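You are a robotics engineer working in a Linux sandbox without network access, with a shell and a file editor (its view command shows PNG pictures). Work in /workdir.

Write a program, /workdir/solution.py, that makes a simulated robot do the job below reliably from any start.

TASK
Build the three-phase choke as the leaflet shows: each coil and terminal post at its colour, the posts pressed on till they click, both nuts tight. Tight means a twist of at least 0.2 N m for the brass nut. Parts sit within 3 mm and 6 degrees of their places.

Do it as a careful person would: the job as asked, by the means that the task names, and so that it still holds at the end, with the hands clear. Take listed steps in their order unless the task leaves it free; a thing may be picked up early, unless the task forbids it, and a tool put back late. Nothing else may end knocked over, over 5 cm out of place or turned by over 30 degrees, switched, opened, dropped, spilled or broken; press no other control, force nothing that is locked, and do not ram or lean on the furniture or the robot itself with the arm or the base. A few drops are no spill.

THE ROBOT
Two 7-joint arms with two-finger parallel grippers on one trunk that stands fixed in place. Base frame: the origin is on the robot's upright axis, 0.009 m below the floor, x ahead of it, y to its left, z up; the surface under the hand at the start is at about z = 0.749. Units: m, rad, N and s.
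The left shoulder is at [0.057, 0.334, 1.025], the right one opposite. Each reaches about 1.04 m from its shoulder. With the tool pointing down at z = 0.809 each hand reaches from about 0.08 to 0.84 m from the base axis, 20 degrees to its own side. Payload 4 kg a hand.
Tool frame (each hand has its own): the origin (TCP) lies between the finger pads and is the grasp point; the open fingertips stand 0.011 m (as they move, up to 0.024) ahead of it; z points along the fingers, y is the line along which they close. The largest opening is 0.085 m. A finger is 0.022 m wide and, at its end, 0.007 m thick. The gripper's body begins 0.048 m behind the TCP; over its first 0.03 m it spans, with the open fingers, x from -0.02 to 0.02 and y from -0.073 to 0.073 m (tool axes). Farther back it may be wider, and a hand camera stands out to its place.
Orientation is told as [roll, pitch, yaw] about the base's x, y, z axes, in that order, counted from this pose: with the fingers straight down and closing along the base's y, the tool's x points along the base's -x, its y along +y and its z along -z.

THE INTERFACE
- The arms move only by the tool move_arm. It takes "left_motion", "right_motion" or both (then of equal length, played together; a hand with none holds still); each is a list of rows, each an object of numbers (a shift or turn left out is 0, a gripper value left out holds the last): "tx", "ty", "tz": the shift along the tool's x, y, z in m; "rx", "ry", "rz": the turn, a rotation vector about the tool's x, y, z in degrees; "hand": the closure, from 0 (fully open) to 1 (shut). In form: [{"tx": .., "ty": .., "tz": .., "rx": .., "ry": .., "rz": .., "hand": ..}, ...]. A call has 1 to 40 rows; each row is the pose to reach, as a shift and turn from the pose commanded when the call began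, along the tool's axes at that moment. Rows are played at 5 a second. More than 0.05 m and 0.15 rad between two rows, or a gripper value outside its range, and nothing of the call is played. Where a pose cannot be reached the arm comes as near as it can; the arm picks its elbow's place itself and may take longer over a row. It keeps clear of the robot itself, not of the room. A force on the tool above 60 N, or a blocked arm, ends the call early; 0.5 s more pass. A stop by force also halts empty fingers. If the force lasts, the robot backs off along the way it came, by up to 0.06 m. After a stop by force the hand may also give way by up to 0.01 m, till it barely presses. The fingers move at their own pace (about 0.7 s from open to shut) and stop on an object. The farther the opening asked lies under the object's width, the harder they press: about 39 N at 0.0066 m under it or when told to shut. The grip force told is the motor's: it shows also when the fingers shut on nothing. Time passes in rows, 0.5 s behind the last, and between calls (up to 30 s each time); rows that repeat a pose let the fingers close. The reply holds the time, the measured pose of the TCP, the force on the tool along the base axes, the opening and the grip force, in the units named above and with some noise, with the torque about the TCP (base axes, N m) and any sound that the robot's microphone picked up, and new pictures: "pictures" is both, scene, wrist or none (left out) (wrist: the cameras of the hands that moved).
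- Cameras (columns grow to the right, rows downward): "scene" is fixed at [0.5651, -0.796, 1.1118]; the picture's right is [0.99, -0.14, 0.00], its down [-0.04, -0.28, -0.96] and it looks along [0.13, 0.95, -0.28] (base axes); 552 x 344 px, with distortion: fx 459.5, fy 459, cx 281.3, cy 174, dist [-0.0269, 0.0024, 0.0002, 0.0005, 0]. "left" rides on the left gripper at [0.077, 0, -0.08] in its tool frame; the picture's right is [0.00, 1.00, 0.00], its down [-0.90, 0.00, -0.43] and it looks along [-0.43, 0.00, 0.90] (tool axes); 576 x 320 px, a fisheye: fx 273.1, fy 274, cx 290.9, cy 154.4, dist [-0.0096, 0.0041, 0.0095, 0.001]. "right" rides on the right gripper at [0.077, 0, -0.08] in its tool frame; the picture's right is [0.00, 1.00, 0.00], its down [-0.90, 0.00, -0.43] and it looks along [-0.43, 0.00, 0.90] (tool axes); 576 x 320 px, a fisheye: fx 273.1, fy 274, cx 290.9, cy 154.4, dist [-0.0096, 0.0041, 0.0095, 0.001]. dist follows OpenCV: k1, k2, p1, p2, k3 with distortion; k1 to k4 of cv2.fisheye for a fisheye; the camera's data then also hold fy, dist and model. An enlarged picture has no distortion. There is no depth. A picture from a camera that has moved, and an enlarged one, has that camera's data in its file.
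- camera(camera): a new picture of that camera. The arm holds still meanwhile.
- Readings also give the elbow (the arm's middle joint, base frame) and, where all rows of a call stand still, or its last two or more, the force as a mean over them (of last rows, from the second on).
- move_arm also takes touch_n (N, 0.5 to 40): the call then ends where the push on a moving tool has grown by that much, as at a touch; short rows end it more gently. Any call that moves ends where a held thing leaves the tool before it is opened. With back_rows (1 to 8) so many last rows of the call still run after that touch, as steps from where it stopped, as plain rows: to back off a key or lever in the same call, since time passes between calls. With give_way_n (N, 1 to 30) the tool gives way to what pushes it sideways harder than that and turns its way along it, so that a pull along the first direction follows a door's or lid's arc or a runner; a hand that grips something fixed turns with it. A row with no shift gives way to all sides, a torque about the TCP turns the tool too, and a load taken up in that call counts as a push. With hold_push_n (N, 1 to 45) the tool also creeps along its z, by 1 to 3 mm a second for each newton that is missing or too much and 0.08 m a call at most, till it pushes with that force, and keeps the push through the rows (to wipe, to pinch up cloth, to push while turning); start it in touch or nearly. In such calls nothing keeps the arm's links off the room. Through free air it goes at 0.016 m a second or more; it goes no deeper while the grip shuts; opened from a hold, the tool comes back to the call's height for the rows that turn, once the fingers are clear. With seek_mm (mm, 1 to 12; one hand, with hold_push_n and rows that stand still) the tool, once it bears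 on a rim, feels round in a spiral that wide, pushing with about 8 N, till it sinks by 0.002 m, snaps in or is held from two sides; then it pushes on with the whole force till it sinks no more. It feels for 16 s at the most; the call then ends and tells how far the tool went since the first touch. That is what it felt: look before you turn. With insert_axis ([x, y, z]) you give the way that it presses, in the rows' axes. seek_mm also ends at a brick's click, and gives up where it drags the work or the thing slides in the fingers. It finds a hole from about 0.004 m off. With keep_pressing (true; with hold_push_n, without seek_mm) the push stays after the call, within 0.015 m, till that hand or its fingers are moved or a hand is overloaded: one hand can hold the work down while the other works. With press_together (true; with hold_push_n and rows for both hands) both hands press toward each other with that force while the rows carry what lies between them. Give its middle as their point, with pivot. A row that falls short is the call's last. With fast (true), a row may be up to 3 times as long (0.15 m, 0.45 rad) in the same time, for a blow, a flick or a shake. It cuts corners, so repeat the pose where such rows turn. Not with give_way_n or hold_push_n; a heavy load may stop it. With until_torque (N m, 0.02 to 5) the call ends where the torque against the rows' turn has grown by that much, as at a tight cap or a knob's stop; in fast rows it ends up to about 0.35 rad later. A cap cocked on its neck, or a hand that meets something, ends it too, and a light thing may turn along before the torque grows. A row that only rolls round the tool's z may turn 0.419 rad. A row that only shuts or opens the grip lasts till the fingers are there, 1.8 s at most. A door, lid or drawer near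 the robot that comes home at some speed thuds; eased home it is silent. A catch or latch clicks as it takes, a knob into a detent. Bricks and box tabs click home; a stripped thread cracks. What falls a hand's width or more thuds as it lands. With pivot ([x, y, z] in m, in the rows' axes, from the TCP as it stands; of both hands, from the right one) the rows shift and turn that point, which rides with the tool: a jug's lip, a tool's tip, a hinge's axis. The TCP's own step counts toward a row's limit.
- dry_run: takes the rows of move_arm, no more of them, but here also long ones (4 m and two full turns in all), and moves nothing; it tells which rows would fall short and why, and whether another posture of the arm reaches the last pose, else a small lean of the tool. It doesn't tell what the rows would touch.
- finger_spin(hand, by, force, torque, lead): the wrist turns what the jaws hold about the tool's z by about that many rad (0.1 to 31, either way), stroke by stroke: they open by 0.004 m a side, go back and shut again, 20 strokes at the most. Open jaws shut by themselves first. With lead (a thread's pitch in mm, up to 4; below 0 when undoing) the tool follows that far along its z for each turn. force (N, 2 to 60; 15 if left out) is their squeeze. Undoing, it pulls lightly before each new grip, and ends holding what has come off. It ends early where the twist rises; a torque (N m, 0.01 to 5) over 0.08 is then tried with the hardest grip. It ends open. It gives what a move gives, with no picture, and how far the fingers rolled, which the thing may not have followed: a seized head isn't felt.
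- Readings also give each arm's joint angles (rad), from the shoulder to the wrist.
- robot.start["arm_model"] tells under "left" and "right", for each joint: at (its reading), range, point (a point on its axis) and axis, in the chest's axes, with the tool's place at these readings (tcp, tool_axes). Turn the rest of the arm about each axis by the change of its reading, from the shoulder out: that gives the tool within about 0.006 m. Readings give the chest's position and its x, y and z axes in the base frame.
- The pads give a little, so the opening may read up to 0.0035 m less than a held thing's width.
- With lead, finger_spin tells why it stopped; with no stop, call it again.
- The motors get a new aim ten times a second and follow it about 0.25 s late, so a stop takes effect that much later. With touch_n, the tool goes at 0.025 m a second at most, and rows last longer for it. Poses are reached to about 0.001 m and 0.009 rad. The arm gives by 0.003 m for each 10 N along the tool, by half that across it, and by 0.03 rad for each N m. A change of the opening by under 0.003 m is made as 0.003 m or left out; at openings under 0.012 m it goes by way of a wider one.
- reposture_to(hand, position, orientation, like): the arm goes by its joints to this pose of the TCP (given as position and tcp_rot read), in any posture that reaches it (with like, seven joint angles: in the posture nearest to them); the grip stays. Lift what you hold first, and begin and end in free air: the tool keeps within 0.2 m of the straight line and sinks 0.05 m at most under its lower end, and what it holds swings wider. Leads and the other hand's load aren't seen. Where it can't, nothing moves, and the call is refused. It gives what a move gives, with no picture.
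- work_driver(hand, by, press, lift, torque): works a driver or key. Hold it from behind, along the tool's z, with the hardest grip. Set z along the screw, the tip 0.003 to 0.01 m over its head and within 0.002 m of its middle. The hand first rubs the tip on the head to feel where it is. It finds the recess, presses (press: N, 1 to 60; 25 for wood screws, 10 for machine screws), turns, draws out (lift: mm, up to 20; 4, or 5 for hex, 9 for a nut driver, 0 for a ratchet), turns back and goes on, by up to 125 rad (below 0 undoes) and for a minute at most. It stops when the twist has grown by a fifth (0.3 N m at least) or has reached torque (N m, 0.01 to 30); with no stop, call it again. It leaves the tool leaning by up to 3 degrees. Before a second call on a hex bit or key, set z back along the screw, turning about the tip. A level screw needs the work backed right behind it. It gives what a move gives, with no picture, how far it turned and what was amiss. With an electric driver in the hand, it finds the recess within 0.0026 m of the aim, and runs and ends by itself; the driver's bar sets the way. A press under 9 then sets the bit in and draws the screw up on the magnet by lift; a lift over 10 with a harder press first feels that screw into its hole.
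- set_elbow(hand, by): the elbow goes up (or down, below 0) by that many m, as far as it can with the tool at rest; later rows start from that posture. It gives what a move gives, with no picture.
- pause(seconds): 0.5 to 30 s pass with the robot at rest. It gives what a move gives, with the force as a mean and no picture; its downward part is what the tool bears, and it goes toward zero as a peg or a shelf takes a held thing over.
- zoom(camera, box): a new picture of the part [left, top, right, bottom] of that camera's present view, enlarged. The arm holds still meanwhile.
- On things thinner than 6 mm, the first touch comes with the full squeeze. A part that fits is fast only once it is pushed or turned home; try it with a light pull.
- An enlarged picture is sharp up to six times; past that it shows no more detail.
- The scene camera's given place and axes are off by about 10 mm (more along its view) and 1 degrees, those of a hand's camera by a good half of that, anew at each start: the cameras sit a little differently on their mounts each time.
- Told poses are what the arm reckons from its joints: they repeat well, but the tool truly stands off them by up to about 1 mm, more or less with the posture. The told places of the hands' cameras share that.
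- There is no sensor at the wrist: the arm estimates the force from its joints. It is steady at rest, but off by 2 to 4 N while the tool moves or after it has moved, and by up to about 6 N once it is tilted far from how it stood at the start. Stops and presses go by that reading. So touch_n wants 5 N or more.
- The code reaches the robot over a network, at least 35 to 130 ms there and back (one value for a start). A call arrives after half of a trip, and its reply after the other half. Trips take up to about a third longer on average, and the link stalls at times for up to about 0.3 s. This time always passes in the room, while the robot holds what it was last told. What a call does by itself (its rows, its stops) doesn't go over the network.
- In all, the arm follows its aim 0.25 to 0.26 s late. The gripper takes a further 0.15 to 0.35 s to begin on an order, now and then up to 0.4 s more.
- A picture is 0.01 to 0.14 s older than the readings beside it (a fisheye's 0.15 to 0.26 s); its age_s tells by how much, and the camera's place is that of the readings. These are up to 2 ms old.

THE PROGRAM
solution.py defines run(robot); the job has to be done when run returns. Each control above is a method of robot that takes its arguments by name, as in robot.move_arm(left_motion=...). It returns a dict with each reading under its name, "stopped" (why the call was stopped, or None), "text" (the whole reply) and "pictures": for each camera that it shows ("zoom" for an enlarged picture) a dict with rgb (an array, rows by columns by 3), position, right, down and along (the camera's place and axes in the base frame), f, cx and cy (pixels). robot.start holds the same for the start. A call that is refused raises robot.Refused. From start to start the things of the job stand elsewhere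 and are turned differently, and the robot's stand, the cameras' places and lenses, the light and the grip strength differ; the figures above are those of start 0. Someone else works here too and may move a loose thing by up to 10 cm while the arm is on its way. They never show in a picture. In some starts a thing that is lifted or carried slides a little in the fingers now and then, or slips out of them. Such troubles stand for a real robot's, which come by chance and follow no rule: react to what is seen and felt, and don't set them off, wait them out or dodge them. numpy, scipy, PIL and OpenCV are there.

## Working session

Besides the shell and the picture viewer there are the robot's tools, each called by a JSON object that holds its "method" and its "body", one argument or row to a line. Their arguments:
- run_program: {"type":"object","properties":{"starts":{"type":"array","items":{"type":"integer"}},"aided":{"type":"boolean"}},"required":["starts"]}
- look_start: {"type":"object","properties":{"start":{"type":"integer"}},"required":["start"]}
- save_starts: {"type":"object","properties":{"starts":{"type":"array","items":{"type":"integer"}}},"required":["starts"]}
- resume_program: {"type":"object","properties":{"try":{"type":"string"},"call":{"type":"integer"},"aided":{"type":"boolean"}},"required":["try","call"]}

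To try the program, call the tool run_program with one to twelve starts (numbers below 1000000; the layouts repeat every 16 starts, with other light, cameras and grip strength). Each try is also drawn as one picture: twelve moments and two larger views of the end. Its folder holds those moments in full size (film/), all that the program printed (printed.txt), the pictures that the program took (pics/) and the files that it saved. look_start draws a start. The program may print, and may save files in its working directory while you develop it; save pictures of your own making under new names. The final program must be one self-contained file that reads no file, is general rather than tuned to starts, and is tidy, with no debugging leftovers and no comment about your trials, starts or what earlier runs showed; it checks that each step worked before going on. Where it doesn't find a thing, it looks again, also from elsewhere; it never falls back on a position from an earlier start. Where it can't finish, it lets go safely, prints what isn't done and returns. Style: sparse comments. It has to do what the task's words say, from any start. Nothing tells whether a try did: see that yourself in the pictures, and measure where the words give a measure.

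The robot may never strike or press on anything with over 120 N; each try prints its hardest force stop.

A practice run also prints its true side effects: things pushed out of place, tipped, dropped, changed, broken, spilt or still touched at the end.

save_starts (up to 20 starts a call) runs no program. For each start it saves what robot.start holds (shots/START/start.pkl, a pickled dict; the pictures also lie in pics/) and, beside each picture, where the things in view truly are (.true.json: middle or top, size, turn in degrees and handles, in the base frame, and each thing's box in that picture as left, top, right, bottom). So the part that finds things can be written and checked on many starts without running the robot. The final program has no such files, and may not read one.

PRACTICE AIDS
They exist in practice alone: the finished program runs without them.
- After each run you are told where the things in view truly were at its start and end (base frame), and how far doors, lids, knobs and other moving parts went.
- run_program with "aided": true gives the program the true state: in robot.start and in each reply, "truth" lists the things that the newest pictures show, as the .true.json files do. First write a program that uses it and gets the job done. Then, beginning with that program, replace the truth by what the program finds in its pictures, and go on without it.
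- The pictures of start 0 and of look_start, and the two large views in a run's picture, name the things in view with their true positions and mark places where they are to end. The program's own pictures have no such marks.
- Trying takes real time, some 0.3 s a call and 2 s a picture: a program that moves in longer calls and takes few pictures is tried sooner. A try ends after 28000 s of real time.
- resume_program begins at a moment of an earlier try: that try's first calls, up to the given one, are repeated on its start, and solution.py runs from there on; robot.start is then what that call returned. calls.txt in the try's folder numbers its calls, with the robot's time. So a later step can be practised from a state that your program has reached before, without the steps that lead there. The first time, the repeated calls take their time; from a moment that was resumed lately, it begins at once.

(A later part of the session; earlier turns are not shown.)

{"method": "run_program", "body": {
  "starts": [20,2,5,6,11,12,15,7]
}}

```text
start 20: the program ran to its end; ended at 3634 s after 2061 calls; force stops 0; side effects: none; picture: runs/015_start20/film.png
truly, at the start (base frame, m): choke foot middle [0.602, 0.0, 0.812], turned -97.0 degrees; lamination pack middle [0.667, 0.195, 0.795], turned -97.0 degrees; lamination pack middle [0.711, 0.189, 0.795], turned -97.0 degrees; lamination pack middle [0.755, 0.184, 0.795], turned -97.0 degrees; red coil middle [0.417, -0.178, 0.777], turned -57.0 degrees; yellow coil middle [0.538, -0.192, 0.777], turned -94.0 degrees; blue coil middle [0.622, -0.208, 0.777], turned -96.0 degrees; yoke pack middle [0.724, -0.193, 0.759], turned -97.0 degrees; clamp bar middle [0.501, -0.006, 0.759], turned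 -92.0 degrees; insulating sleeve middle [0.753, 0.043, 0.804], turned -103.0 degrees; insulating sleeve middle [0.741, -0.007, 0.804], turned -103.0 degrees; red terminal post middle [0.451, 0.066, 0.764], turned -86.0 degrees; yellow terminal post middle [0.508, 0.154, 0.764], turned -66.0 degrees; blue terminal post middle [0.463, 0.169, 0.764], turned -103.0 degrees; brass nut middle [0.591, 0.16, 0.757], turned -105.0 degrees; brass nut middle [0.59, 0.243, 0.757], turned -127.0 degrees
truly, at the end (base frame, m): choke foot middle [0.602, -0.003, 0.812], turned -97.0 degrees; lamination pack middle [0.475, 0.058, 0.754], turned -97.0 degrees; lamination pack middle [0.594, -0.003, 0.791], turned -97.0 degrees; lamination pack middle [0.582, -0.002, 0.791], turned -97.0 degrees; red coil middle [0.448, -0.036, 0.777], turned -97.0 degrees; yellow coil middle [0.443, -0.105, 0.777], turned -97.0 degrees; blue coil middle [0.518, -0.154, 0.777], turned -97.0 degrees; yoke pack middle [0.675, 0.0, 0.759], turned -94.0 degrees; clamp bar middle [0.406, 0.15, 0.759], turned -106.0 degrees; insulating sleeve middle [0.592, -0.088, 0.803], turned -129.0 degrees; insulating sleeve middle [0.612, 0.081, 0.803], turned -178.0 degrees; red terminal post middle [0.414, 0.069, 0.764], turned -89.0 degrees; yellow terminal post middle [0.58, 0.104, 0.763], turned -12.0 degrees; blue terminal post middle [0.533, 0.192, 0.764], turned 68.0 degrees; brass nut middle [0.591, -0.088, 0.866], turned 55.0 degrees; brass nut middle [0.63, 0.184, 0.757], turned 6.0 degrees
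UNMENDED set up the foot the clamp bar is nowhere to be seen
UNMENDED fit the pack the pack is nowhere to be seen
close up the packs: the packs do not line up
close up the packs: the packs do not line up
close up the packs: the packs do not line up
close up the packs: the packs do not line up
close up the packs: the packs do not line up
close up the packs: the packs do not line up
close up the packs: the packs do not line up
close up the packs: the packs do not line up
UNMENDED close up the packs could not close up the packs
fit the red coil: the red coil has shifted in the hand
fit the red coil: the red coil has shifted in the hand
fit the red coil: the red coil has shifted in the hand
fit the red coil: the red coil has shifted in the hand
fit the red coil: the red coil does not go in
fit the red coil: the red coil does not go in
UNMENDED fit the red coil could not fit the red coil
fit the yellow coil: the yellow coil does not go in
fit the yellow coil: the yellow coil does not go in
fit the yellow coil: the yellow coil does not go in
fit the yellow coil: the yellow coil does not go in
fit the yellow coil: the yellow coil does not go in
fit the yellow coil: the yellow coil does not go in
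fit the yellow coil: the yellow coil does not go in
fit the yellow coil: the yellow coil does not go in
UNMENDED fit the yellow coil could not fit the yellow coil
fit the blue coil: the blue coil does not go in
fit the blue coil: the blue coil does not go in
fit the blue coil: the blue coil does not go in
fit the blue coil: the blue coil does not go in
fit the blue coil: the blue coil does not go in
fit the blue coil: the blue coil does not go in
fit the blue coil: the blue coil does not go in
UNMENDED fit the blue coil could not fit the blue coil
fit the yoke: the yoke does not sit in its place
fit the yoke: the yoke does not sit in its place
UNMENDED fit the yoke the yoke is out of reach
UNMENDED fit the clamp bar the clamp bar is nowhere to be seen
UNMENDED fit the nut the nut is out of reach
UNMENDED fit the red post the clamp bar is nowhere to be seen
UNMENDED fit the yellow post the clamp bar is nowhere to be seen
UNMENDED fit the blue post the clamp bar is nowhere to be seen
The choke is built.

start 2: the program ran to its end; ended at 1601 s after 553 calls; force stops 0; side effects: none; picture: runs/015_start2/film.png
truly, at the start (base frame, m): choke foot middle [0.591, -0.009, 0.804], turned -90.0 degrees; lamination pack middle [0.679, 0.197, 0.787], turned -91.0 degrees; lamination pack middle [0.723, 0.197, 0.787], turned -91.0 degrees; lamination pack middle [0.767, 0.196, 0.787], turned -91.0 degrees; red coil middle [0.419, -0.152, 0.769], turned -99.0 degrees; yellow coil middle [0.547, -0.165, 0.769], turned -65.0 degrees; blue coil middle [0.641, -0.191, 0.769], turned -78.0 degrees; yoke pack middle [0.724, -0.208, 0.751], turned -101.0 degrees; clamp bar middle [0.487, 0.008, 0.752], turned -90.0 degrees; insulating sleeve middle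 [0.685, 0.023, 0.796], turned -65.0 degrees; insulating sleeve middle [0.707, -0.024, 0.796], turned -65.0 degrees; red terminal post middle [0.62, 0.125, 0.756], turned -98.0 degrees; yellow terminal post middle [0.528, 0.199, 0.756], turned -92.0 degrees; blue terminal post middle [0.428, 0.204, 0.756], turned -58.0 degrees; brass nut middle [0.608, 0.173, 0.749], turned -60.0 degrees; brass nut middle [0.479, 0.152, 0.749], turned -123.0 degrees
truly, at the end (base frame, m): choke foot middle [0.591, -0.009, 0.804], turned -90.0 degrees; lamination pack middle [0.766, 0.058, 0.754], turned -95.0 degrees; lamination pack middle [0.703, 0.17, 0.801], turned -89.0 degrees; lamination pack middle [0.767, 0.196, 0.787], turned -91.0 degrees; red coil middle [0.419, -0.152, 0.769], turned -99.0 degrees; yellow coil middle [0.547, -0.165, 0.769], turned -65.0 degrees; blue coil middle [0.641, -0.191, 0.769], turned -78.0 degrees; yoke pack middle [0.724, -0.208, 0.751], turned -101.0 degrees; clamp bar middle [0.487, 0.008, 0.752], turned -90.0 degrees; insulating sleeve middle [0.684, 0.1, 0.748], turned -94.0 degrees; insulating sleeve middle [0.591, -0.094, 0.795], turned -125.0 degrees; red terminal post middle [0.591, 0.024, 0.761], turned -59.0 degrees; yellow terminal post middle [0.528, 0.199, 0.756], turned -92.0 degrees; blue terminal post middle [0.591, -0.043, 0.761], turned -134.0 degrees; brass nut middle [0.608, 0.173, 0.749], turned -60.0 degrees; brass nut middle [0.591, -0.094, 0.859], turned 147.0 degrees
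UNMENDED fit the sleeve the sleeve is out of reach
UNMENDED fit the pack the pack is nowhere to be seen
UNMENDED fit the pack the pack is nowhere to be seen
UNMENDED fit the pack the pack is out of reach
line up the packs: the packs do not line up
line up the packs: the packs do not line up
line up the packs: the packs do not line up
line up the packs: the packs do not line up
line up the packs: the packs do not line up
line up the packs: the packs do not line up
line up the packs: the packs do not line up
line up the packs: the packs do not line up
UNMENDED line up the packs could not line up the packs
UNMENDED close up the packs the core is out of reach
UNMENDED fit the red coil the red coil is out of reach
UNMENDED fit the yellow coil the yellow coil is out of reach
UNMENDED fit the blue coil the blue coil is out of reach
UNMENDED fit the yoke the yoke is out of reach
UNMENDED fit the clamp bar the clamp bar is out of reach
UNMENDED fit the nut the nut is out of reach
UNMENDED fit the red post the red post is nowhere to be seen
UNMENDED fit the yellow post the red post is nowhere to be seen
UNMENDED fit the blue post the blue post is nowhere to be seen
The choke is built.

start 5: the program ran to its end; ended at 1306 s after 506 calls; force stops 0; side effects: none; picture: runs/015_start5/film.png
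truly, at the start (base frame, m): choke foot middle [0.626, -0.058, 0.797], turned -108.0 degrees; lamination pack middle [0.687, 0.167, 0.78], turned -107.0 degrees; lamination pack middle [0.729, 0.154, 0.78], turned -107.0 degrees; lamination pack middle [0.771, 0.141, 0.78], turned -107.0 degrees; red coil middle [0.512, -0.319, 0.762], turned -98.0 degrees; yellow coil middle [0.47, -0.196, 0.762], turned -71.0 degrees; blue coil middle [0.555, -0.223, 0.762], turned -64.0 degrees; yoke pack middle [0.701, -0.313, 0.744], turned -86.0 degrees; clamp bar middle [0.52, -0.052, 0.745], turned -99.0 degrees; insulating sleeve middle [0.737, -0.032, 0.789], turned -103.0 degrees; insulating sleeve middle [0.726, -0.083, 0.789], turned -103.0 degrees; red terminal post middle [0.499, 0.084, 0.749], turned -118.0 degrees; yellow terminal post middle [0.564, 0.137, 0.749], turned -122.0 degrees; blue terminal post middle [0.404, 0.076, 0.749], turned -121.0 degrees; brass nut middle [0.622, 0.135, 0.742], turned -97.0 degrees; brass nut middle [0.603, 0.2, 0.742], turned -105.0 degrees
truly, at the end (base frame, m): choke foot middle [0.627, -0.058, 0.797], turned -108.0 degrees; lamination pack middle [0.637, -0.062, 0.779], turned -108.0 degrees; lamination pack middle [0.627, -0.059, 0.779], turned -108.0 degrees; lamination pack middle [0.617, -0.055, 0.779], turned -108.0 degrees; red coil middle [0.643, -0.011, 0.787], turned -108.0 degrees; yellow coil middle [0.628, -0.058, 0.787], turned -108.0 degrees; blue coil middle [0.612, -0.106, 0.787], turned -108.0 degrees; yoke pack middle [0.628, -0.058, 0.829], turned -108.0 degrees; clamp bar middle [0.627, -0.058, 0.841], turned -108.0 degrees; insulating sleeve middle [0.705, -0.032, 0.741], turned -26.0 degrees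; insulating sleeve middle [0.654, 0.022, 0.788], turned -46.0 degrees; red terminal post middle [0.639, -0.023, 0.858], turned 145.0 degrees; yellow terminal post middle [0.627, -0.058, 0.858], turned 128.0 degrees; blue terminal post middle [0.616, -0.092, 0.858], turned 130.0 degrees; brass nut middle [0.6, -0.139, 0.852], turned 102.0 degrees; brass nut middle [0.653, 0.023, 0.852], turned 175.0 degrees
UNMENDED fit the sleeve the sleeve is out of reach
The choke is built.

start 6: the program ran to its end; ended at 2097 s after 747 calls; force stops 0; side effects: none; picture: runs/015_start6/film.png
truly, at the start (base frame, m): choke foot middle [0.615, 0.066, 0.806], turned -91.0 degrees; lamination pack middle [0.639, 0.272, 0.789], turned -92.0 degrees; lamination pack middle [0.683, 0.27, 0.789], turned -92.0 degrees; lamination pack middle [0.727, 0.269, 0.789], turned -92.0 degrees; red coil middle [0.485, -0.207, 0.771], turned -90.0 degrees; yellow coil middle [0.405, -0.055, 0.771], turned -88.0 degrees; blue coil middle [0.612, -0.113, 0.771], turned -91.0 degrees; yoke pack middle [0.694, -0.109, 0.753], turned -88.0 degrees; clamp bar middle [0.5, 0.009, 0.753], turned -82.0 degrees; insulating sleeve middle [0.724, 0.156, 0.798], turned -92.0 degrees; insulating sleeve middle [0.723, 0.104, 0.798], turned -92.0 degrees; red terminal post middle [0.57, 0.241, 0.758], turned -83.0 degrees; yellow terminal post middle [0.499, 0.183, 0.758], turned -104.0 degrees; blue terminal post middle [0.492, 0.299, 0.758], turned -89.0 degrees; brass nut middle [0.543, 0.198, 0.751], turned -86.0 degrees; brass nut middle [0.433, 0.217, 0.751], turned -105.0 degrees
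truly, at the end (base frame, m): choke foot middle [0.615, 0.066, 0.806], turned -91.0 degrees; lamination pack middle [0.561, 0.065, 0.761], turned -89.0 degrees; lamination pack middle [0.706, 0.129, 0.768], turned -124.0 degrees; lamination pack middle [0.648, 0.232, 0.768], turned -144.0 degrees; red coil middle [0.421, 0.135, 0.771], turned -91.0 degrees; yellow coil middle [0.405, -0.055, 0.771], turned -88.0 degrees; blue coil middle [0.612, -0.113, 0.771], turned -91.0 degrees; yoke pack middle [0.694, -0.109, 0.753], turned -88.0 degrees; clamp bar middle [0.5, 0.009, 0.753], turned -82.0 degrees; insulating sleeve middle [0.652, 0.179, 0.75], turned -114.0 degrees; insulating sleeve middle [0.615, 0.151, 0.797], turned -49.0 degrees; red terminal post middle [0.57, 0.241, 0.758], turned -83.0 degrees; yellow terminal post middle [0.499, 0.183, 0.758], turned -104.0 degrees; blue terminal post middle [0.492, 0.299, 0.758], turned -89.0 degrees; brass nut middle [0.543, 0.198, 0.751], turned -86.0 degrees; brass nut middle [0.433, 0.217, 0.751], turned -105.0 degrees
fit the sleeve: the left arm stopped: stopped in row 10 (left hand): the held thing left the tool; the commanded pose is now the measured one
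UNMENDED fit the sleeve the sleeve is out of reach
UNMENDED fit the pack the pack is nowhere to be seen
UNMENDED fit the pack the pack is nowhere to be seen
close up the packs: the packs do not line up
close up the packs: the packs do not line up
close up the packs: the packs do not line up
close up the packs: the packs do not line up
close up the packs: the packs do not line up
close up the packs: the packs do not line up
close up the packs: the packs do not line up
close up the packs: the packs do not line up
UNMENDED close up the packs could not close up the packs
fit the red coil: the foot has moved
UNMENDED fit the red coil the foot is nowhere to be seen
UNMENDED fit the yellow coil the foot is nowhere to be seen
UNMENDED fit the blue coil the foot is nowhere to be seen
UNMENDED fit the yoke the foot is nowhere to be seen
UNMENDED fit the clamp bar the foot is nowhere to be seen
UNMENDED fit the nut the foot is nowhere to be seen
UNMENDED fit the nut the foot is nowhere to be seen
UNMENDED fit the red post the foot is nowhere to be seen
UNMENDED fit the yellow post the foot is nowhere to be seen
UNMENDED fit the blue post the foot is nowhere to be seen
The choke is built.

start 11: the program ran to its end; ended at 1703 s after 692 calls; force stops 0; side effects: none; picture: runs/015_start11/film.png
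truly, at the start (base frame, m): choke foot middle [0.639, 0.0, 0.794], turned -89.0 degrees; lamination pack middle [0.651, 0.257, 0.777], turned -94.0 degrees; lamination pack middle [0.695, 0.255, 0.777], turned -94.0 degrees; lamination pack middle [0.739, 0.252, 0.777], turned -94.0 degrees; red coil middle [0.462, -0.226, 0.759], turned -110.0 degrees; yellow coil middle [0.525, -0.142, 0.759], turned -66.0 degrees; blue coil middle [0.644, -0.169, 0.759], turned -81.0 degrees; yoke pack middle [0.722, -0.227, 0.741], turned -88.0 degrees; clamp bar middle [0.522, 0.013, 0.741], turned -67.0 degrees; insulating sleeve middle [0.732, 0.004, 0.786], turned -78.0 degrees; insulating sleeve middle [0.742, -0.047, 0.786], turned -78.0 degrees; red terminal post middle [0.537, 0.139, 0.746], turned -90.0 degrees; yellow terminal post middle [0.624, 0.141, 0.746], turned -120.0 degrees; blue terminal post middle [0.516, 0.263, 0.746], turned -82.0 degrees; brass nut middle [0.735, 0.084, 0.739], turned -107.0 degrees; brass nut middle [0.475, 0.185, 0.739], turned -52.0 degrees
truly, at the end (base frame, m): choke foot middle [0.639, 0.0, 0.794], turned -89.0 degrees; lamination pack middle [0.649, 0.0, 0.776], turned -89.0 degrees; lamination pack middle [0.639, 0.0, 0.776], turned -89.0 degrees; lamination pack middle [0.629, 0.0, 0.776], turned -89.0 degrees; red coil middle [0.638, 0.049, 0.784], turned -89.0 degrees; yellow coil middle [0.639, -0.001, 0.784], turned -89.0 degrees; blue coil middle [0.64, -0.049, 0.784], turned -89.0 degrees; yoke pack middle [0.639, 0.0, 0.826], turned -89.0 degrees; clamp bar middle [0.64, -0.001, 0.837], turned -89.0 degrees; insulating sleeve middle [0.638, 0.085, 0.785], turned -18.0 degrees; insulating sleeve middle [0.641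, -0.086, 0.785], turned -136.0 degrees; red terminal post middle [0.639, 0.035, 0.855], turned -33.0 degrees; yellow terminal post middle [0.64, -0.001, 0.855], turned -153.0 degrees; blue terminal post middle [0.228, 0.083, 0.741], turned 20.0 degrees; brass nut middle [0.64, -0.085, 0.849], turned 45.0 degrees; brass nut middle [0.638, 0.085, 0.848], turned -73.0 degrees
UNMENDED fit the blue post the blue post is nowhere to be seen
The choke is built.

start 12: the program ran to its end; ended at 2265 s after 1004 calls; force stops 0; side effects: ch yoke was dropped, not set down; ch pack0 was dropped, not set down; ch pack2 was dropped, not set down; picture: runs/015_start12/film.png
truly, at the start (base frame, m): choke foot middle [0.62, 0.032, 0.812], turned -87.0 degrees; lamination pack middle [0.663, 0.222, 0.795], turned -84.0 degrees; lamination pack middle [0.707, 0.226, 0.795], turned -84.0 degrees; lamination pack middle [0.75, 0.231, 0.795], turned -84.0 degrees; red coil middle [0.48, -0.194, 0.777], turned -87.0 degrees; yellow coil middle [0.572, -0.135, 0.777], turned -71.0 degrees; blue coil middle [0.663, -0.205, 0.777], turned -84.0 degrees; yoke pack middle [0.744, -0.189, 0.759], turned -98.0 degrees; clamp bar middle [0.499, 0.013, 0.759], turned -99.0 degrees; insulating sleeve middle [0.712, 0.092, 0.804], turned -66.0 degrees; insulating sleeve middle [0.733, 0.045, 0.804], turned -66.0 degrees; red terminal post middle [0.42, 0.093, 0.764], turned -78.0 degrees; yellow terminal post middle [0.523, 0.229, 0.764], turned -58.0 degrees; blue terminal post middle [0.449, 0.271, 0.764], turned -66.0 degrees; brass nut middle [0.604, 0.167, 0.757], turned -108.0 degrees; brass nut middle [0.564, 0.291, 0.757], turned -61.0 degrees
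truly, at the end (base frame, m): choke foot middle [0.619, 0.032, 0.812], turned -87.0 degrees; lamination pack middle [0.598, 0.191, 0.754], turned -84.0 degrees; lamination pack middle [0.695, 0.201, 0.809], turned -83.0 degrees; lamination pack middle [0.46, 0.207, 0.754], turned 157.0 degrees; red coil middle [0.48, -0.194, 0.777], turned -87.0 degrees; yellow coil middle [0.618, 0.031, 0.802], turned -87.0 degrees; blue coil middle [0.621, -0.016, 0.802], turned -85.0 degrees; yoke pack middle [0.618, 0.03, 0.84], turned -87.0 degrees; clamp bar middle [0.52, -0.002, 0.759], turned -80.0 degrees; insulating sleeve middle [0.654, 0.125, 0.769], turned -60.0 degrees; insulating sleeve middle [0.624, -0.053, 0.803], turned -72.0 degrees; red terminal post middle [0.513, 0.034, 0.777], turned -26.0 degrees; yellow terminal post middle [0.534, 0.273, 0.759], turned -21.0 degrees; blue terminal post middle [0.497, 0.364, 0.764], turned -72.0 degrees; brass nut middle [0.604, 0.167, 0.757], turned -108.0 degrees; brass nut middle [0.564, 0.291, 0.757], turned -61.0 degrees
the packs: the packs do not line up
line up the packs: the packs do not line up
line up the packs: the packs do not line up
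line up the packs: the packs do not line up
line up the packs: the packs do not line up
line up the packs: the packs do not line up
UNMENDED line up the packs could not line up the packs
close up the packs: the packs do not line up
close up the packs: the packs do not line up
close up the packs: the packs do not line up
close up the packs: the packs do not line up
close up the packs: the packs do not line up
close up the packs: the packs do not line up
close up the packs: the packs do not line up
close up the packs: the packs do not line up
UNMENDED close up the packs could not close up the packs
UNMENDED fit the red coil the red coil is out of reach
fit the yoke: the yoke does not sit in its place
fit the yoke: the yoke does not sit in its place
fit the yoke: the left arm stopped: out of reach
fit the yoke: the yoke does not sit in its place
fit the yoke: the yoke does not sit in its place
fit the yoke: the yoke does not sit in its place
fit the yoke: the yoke does not sit in its place
UNMENDED fit the yoke could not fit the yoke
fit the clamp bar: the clamp bar does not sit in its place
fit the clamp bar: the clamp bar does not sit in its place
fit the clamp bar: the clamp bar does not sit in its place
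fit the clamp bar: the clamp bar does not sit in its place
fit the clamp bar: the clamp bar does not sit in its place
fit the clamp bar: the clamp bar does not sit in its place
fit the clamp bar: the clamp bar does not sit in its place
UNMENDED fit the clamp bar could not fit the clamp bar
UNMENDED fit the nut the nut is out of reach
UNMENDED fit the nut the nut is out of reach
fit the red post: the red post does not sit in its place
fit the red post: the foot has moved
fit the red post: the left arm stopped: out of reach
fit the red post: the left arm stopped: out of reach
fit the red post: the left arm stopped: out of reach
fit the red post: the left arm stopped: out of reach
fit the red post: the left arm stopped: out of reach
fit the red post: the left arm stopped: out of reach
UNMENDED fit the red post could not fit the red post
fit the yellow post: the left arm stopped: out of reach
fit the yellow post: the left arm stopped: out of reach
fit the yellow post: the left arm stopped: out of reach
UNMENDED fit the yellow post the foot is nowhere to be seen
UNMENDED fit the blue post the foot is nowhere to be seen
The choke is built.

start 15: the program ran to its end; ended at 1880 s after 732 calls; force stops 0; side effects: none; picture: runs/015_start15/film.png
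truly, at the start (base frame, m): choke foot middle [0.629, -0.019, 0.812], turned -93.0 degrees; lamination pack middle [0.65, 0.175, 0.795], turned -84.0 degrees; lamination pack middle [0.694, 0.179, 0.795], turned -84.0 degrees; lamination pack middle [0.738, 0.184, 0.795], turned -84.0 degrees; red coil middle [0.426, -0.242, 0.777], turned -97.0 degrees; yellow coil middle [0.56, -0.171, 0.777], turned -120.0 degrees; blue coil middle [0.651, -0.244, 0.777], turned -128.0 degrees; yoke pack middle [0.736, -0.165, 0.759], turned -84.0 degrees; clamp bar middle [0.466, -0.075, 0.759], turned -110.0 degrees; insulating sleeve middle [0.735, -0.009, 0.804], turned -85.0 degrees; insulating sleeve middle [0.739, -0.061, 0.804], turned -85.0 degrees; red terminal post middle [0.468, 0.104, 0.764], turned -86.0 degrees; yellow terminal post middle [0.479, 0.192, 0.764], turned -100.0 degrees; blue terminal post middle [0.565, 0.272, 0.764], turned -70.0 degrees; brass nut middle [0.526, 0.066, 0.757], turned -66.0 degrees; brass nut middle [0.574, 0.134, 0.757], turned -75.0 degrees
truly, at the end (base frame, m): choke foot middle [0.629, -0.019, 0.812], turned -93.0 degrees; lamination pack middle [0.633, -0.02, 0.794], turned -93.0 degrees; lamination pack middle [0.623, -0.019, 0.794], turned -93.0 degrees; lamination pack middle [0.692, -0.008, 0.769], turned -96.0 degrees; red coil middle [0.633, 0.031, 0.802], turned -93.0 degrees; yellow coil middle [0.591, -0.142, 0.775], turned -93.0 degrees; blue coil middle [0.629, -0.07, 0.802], turned -93.0 degrees; yoke pack middle [0.629, -0.018, 0.844], turned -93.0 degrees; clamp bar middle [0.629, -0.019, 0.855], turned -93.0 degrees; insulating sleeve middle [0.634, 0.066, 0.803], turned 2.0 degrees; insulating sleeve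 middle [0.625, -0.104, 0.803], turned -14.0 degrees; red terminal post middle [0.631, 0.017, 0.873], turned -19.0 degrees; yellow terminal post middle [0.629, -0.019, 0.873], turned 167.0 degrees; blue terminal post middle [0.566, 0.269, 0.764], turned -77.0 degrees; brass nut middle [0.624, -0.104, 0.866], turned 51.0 degrees; brass nut middle [0.633, 0.066, 0.866], turned 47.0 degrees
close up the packs: the packs do not line up
close up the packs: the packs do not line up
close up the packs: the packs do not line up
close up the packs: the packs do not line up
close up the packs: the packs do not line up
close up the packs: the packs do not line up
close up the packs: the packs do not line up
close up the packs: the packs do not line up
UNMENDED close up the packs could not close up the packs
UNMENDED fit the yellow coil the yellow coil is out of reach
fit the red post: the right arm stopped: out of reach
fit the red post: the right arm stopped: out of reach
fit the blue post: the right arm stopped: out of reach
fit the blue post: the right arm stopped: out of reach
fit the blue post: the right arm stopped: out of reach
fit the blue post: the right arm stopped: out of reach
fit the blue post: the right arm stopped: out of reach
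fit the blue post: the right arm stopped: out of reach
fit the blue post: the right arm stopped: out of reach
UNMENDED fit the blue post could not fit the blue post
The choke is built.

start 7: the program ran to its end; ended at 2060 s after 699 calls; force stops 0; side effects: none; picture: runs/015_start7/film.png
truly, at the start (base frame, m): choke foot middle [0.606, -0.002, 0.805], turned -91.0 degrees; lamination pack middle [0.654, 0.185, 0.788], turned -77.0 degrees; lamination pack middle [0.697, 0.195, 0.788], turned -77.0 degrees; lamination pack middle [0.739, 0.205, 0.788], turned -77.0 degrees; red coil middle [0.522, -0.235, 0.77], turned -84.0 degrees; yellow coil middle [0.64, -0.149, 0.77], turned -97.0 degrees; blue coil middle [0.625, -0.277, 0.77], turned -72.0 degrees; yoke pack middle [0.713, -0.205, 0.752], turned -85.0 degrees; clamp bar middle [0.471, -0.017, 0.753], turned -89.0 degrees; insulating sleeve middle [0.713, 0.021, 0.797], turned -77.0 degrees; insulating sleeve middle [0.725, -0.03, 0.797], turned -77.0 degrees; red terminal post middle [0.497, 0.148, 0.757], turned -75.0 degrees; yellow terminal post middle [0.529, 0.092, 0.757], turned -59.0 degrees; blue terminal post middle [0.394, 0.228, 0.757], turned -58.0 degrees; brass nut middle [0.579, 0.136, 0.75], turned -56.0 degrees; brass nut middle [0.576, 0.213, 0.75], turned -67.0 degrees
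truly, at the end (base frame, m): choke foot middle [0.607, -0.002, 0.805], turned -91.0 degrees; lamination pack middle [0.556, -0.002, 0.761], turned -91.0 degrees; lamination pack middle [0.679, -0.001, 0.765], turned -90.0 degrees; lamination pack middle [0.416, -0.001, 0.782], turned -91.0 degrees; red coil middle [0.522, -0.235, 0.77], turned -84.0 degrees; yellow coil middle [0.64, -0.149, 0.77], turned -97.0 degrees; blue coil middle [0.625, -0.277, 0.77], turned -72.0 degrees; yoke pack middle [0.713, -0.205, 0.752], turned -85.0 degrees; clamp bar middle [0.471, -0.017, 0.753], turned -89.0 degrees; insulating sleeve middle [0.607, 0.083, 0.796], turned -78.0 degrees; insulating sleeve middle [0.605, -0.087, 0.796], turned -123.0 degrees; red terminal post middle [0.497, 0.148, 0.757], turned -75.0 degrees; yellow terminal post middle [0.529, 0.092, 0.757], turned -59.0 degrees; blue terminal post middle [0.394, 0.228, 0.757], turned -58.0 degrees; brass nut middle [0.579, 0.136, 0.75], turned -56.0 degrees; brass nut middle [0.576, 0.213, 0.75], turned -67.0 degrees
UNMENDED fit the pack the pack is nowhere to be seen
fit the pack: the foot has moved
UNMENDED fit the pack the foot is nowhere to be seen
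UNMENDED line up the packs the foot is nowhere to be seen
UNMENDED close up the packs the foot is nowhere to be seen
UNMENDED fit the red coil the foot is nowhere to be seen
UNMENDED fit the yellow coil the foot is nowhere to be seen
UNMENDED fit the blue coil the foot is nowhere to be seen
UNMENDED fit the yoke the foot is nowhere to be seen
UNMENDED fit the clamp bar the foot is nowhere to be seen
UNMENDED fit the nut the foot is nowhere to be seen
UNMENDED fit the nut the foot is nowhere to be seen
UNMENDED fit the red post the foot is nowhere to be seen
UNMENDED fit the yellow post the foot is nowhere to be seen
UNMENDED fit the blue post the foot is nowhere to be seen
The choke is built.
```

```bash
cd /workdir && wc -l dev/*.py solution.py && ls runs | tail -30
```

```text
   246 dev/arm.py
    11 dev/build.py
    36 dev/dbg.py
    65 dev/dry.py
     4 dev/ed.py
    31 dev/fault.py
    23 dev/fuzz.py
   176 dev/geo.py
   429 dev/hands.py
   299 dev/job.py
    40 dev/m1.py
    45 dev/m2.py
    17 dev/m3.py
    22 dev/m4.py
    54 dev/m5.py
    67 dev/meas.py
    85 dev/off.py
    18 dev/p_survey.py
   222 dev/parts.py
    42 dev/probe_base.py
   250 dev/vision.py
   221 dev/world.py
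  1914 solution.py
  4317 total
012_start0
012_start1
012_start13
012_start14
012_start3
012_start4
012_start5
012_start7
013_start0
013_start1
013_start10
013_start13
013_start14
013_start3
014_start13
014_start16
014_start19
014_start20
014_start22
014_start23
014_start24
014_start25
015_start11
015_start12
015_start15
015_start2
015_start20
015_start5
015_start6
015_start7
```

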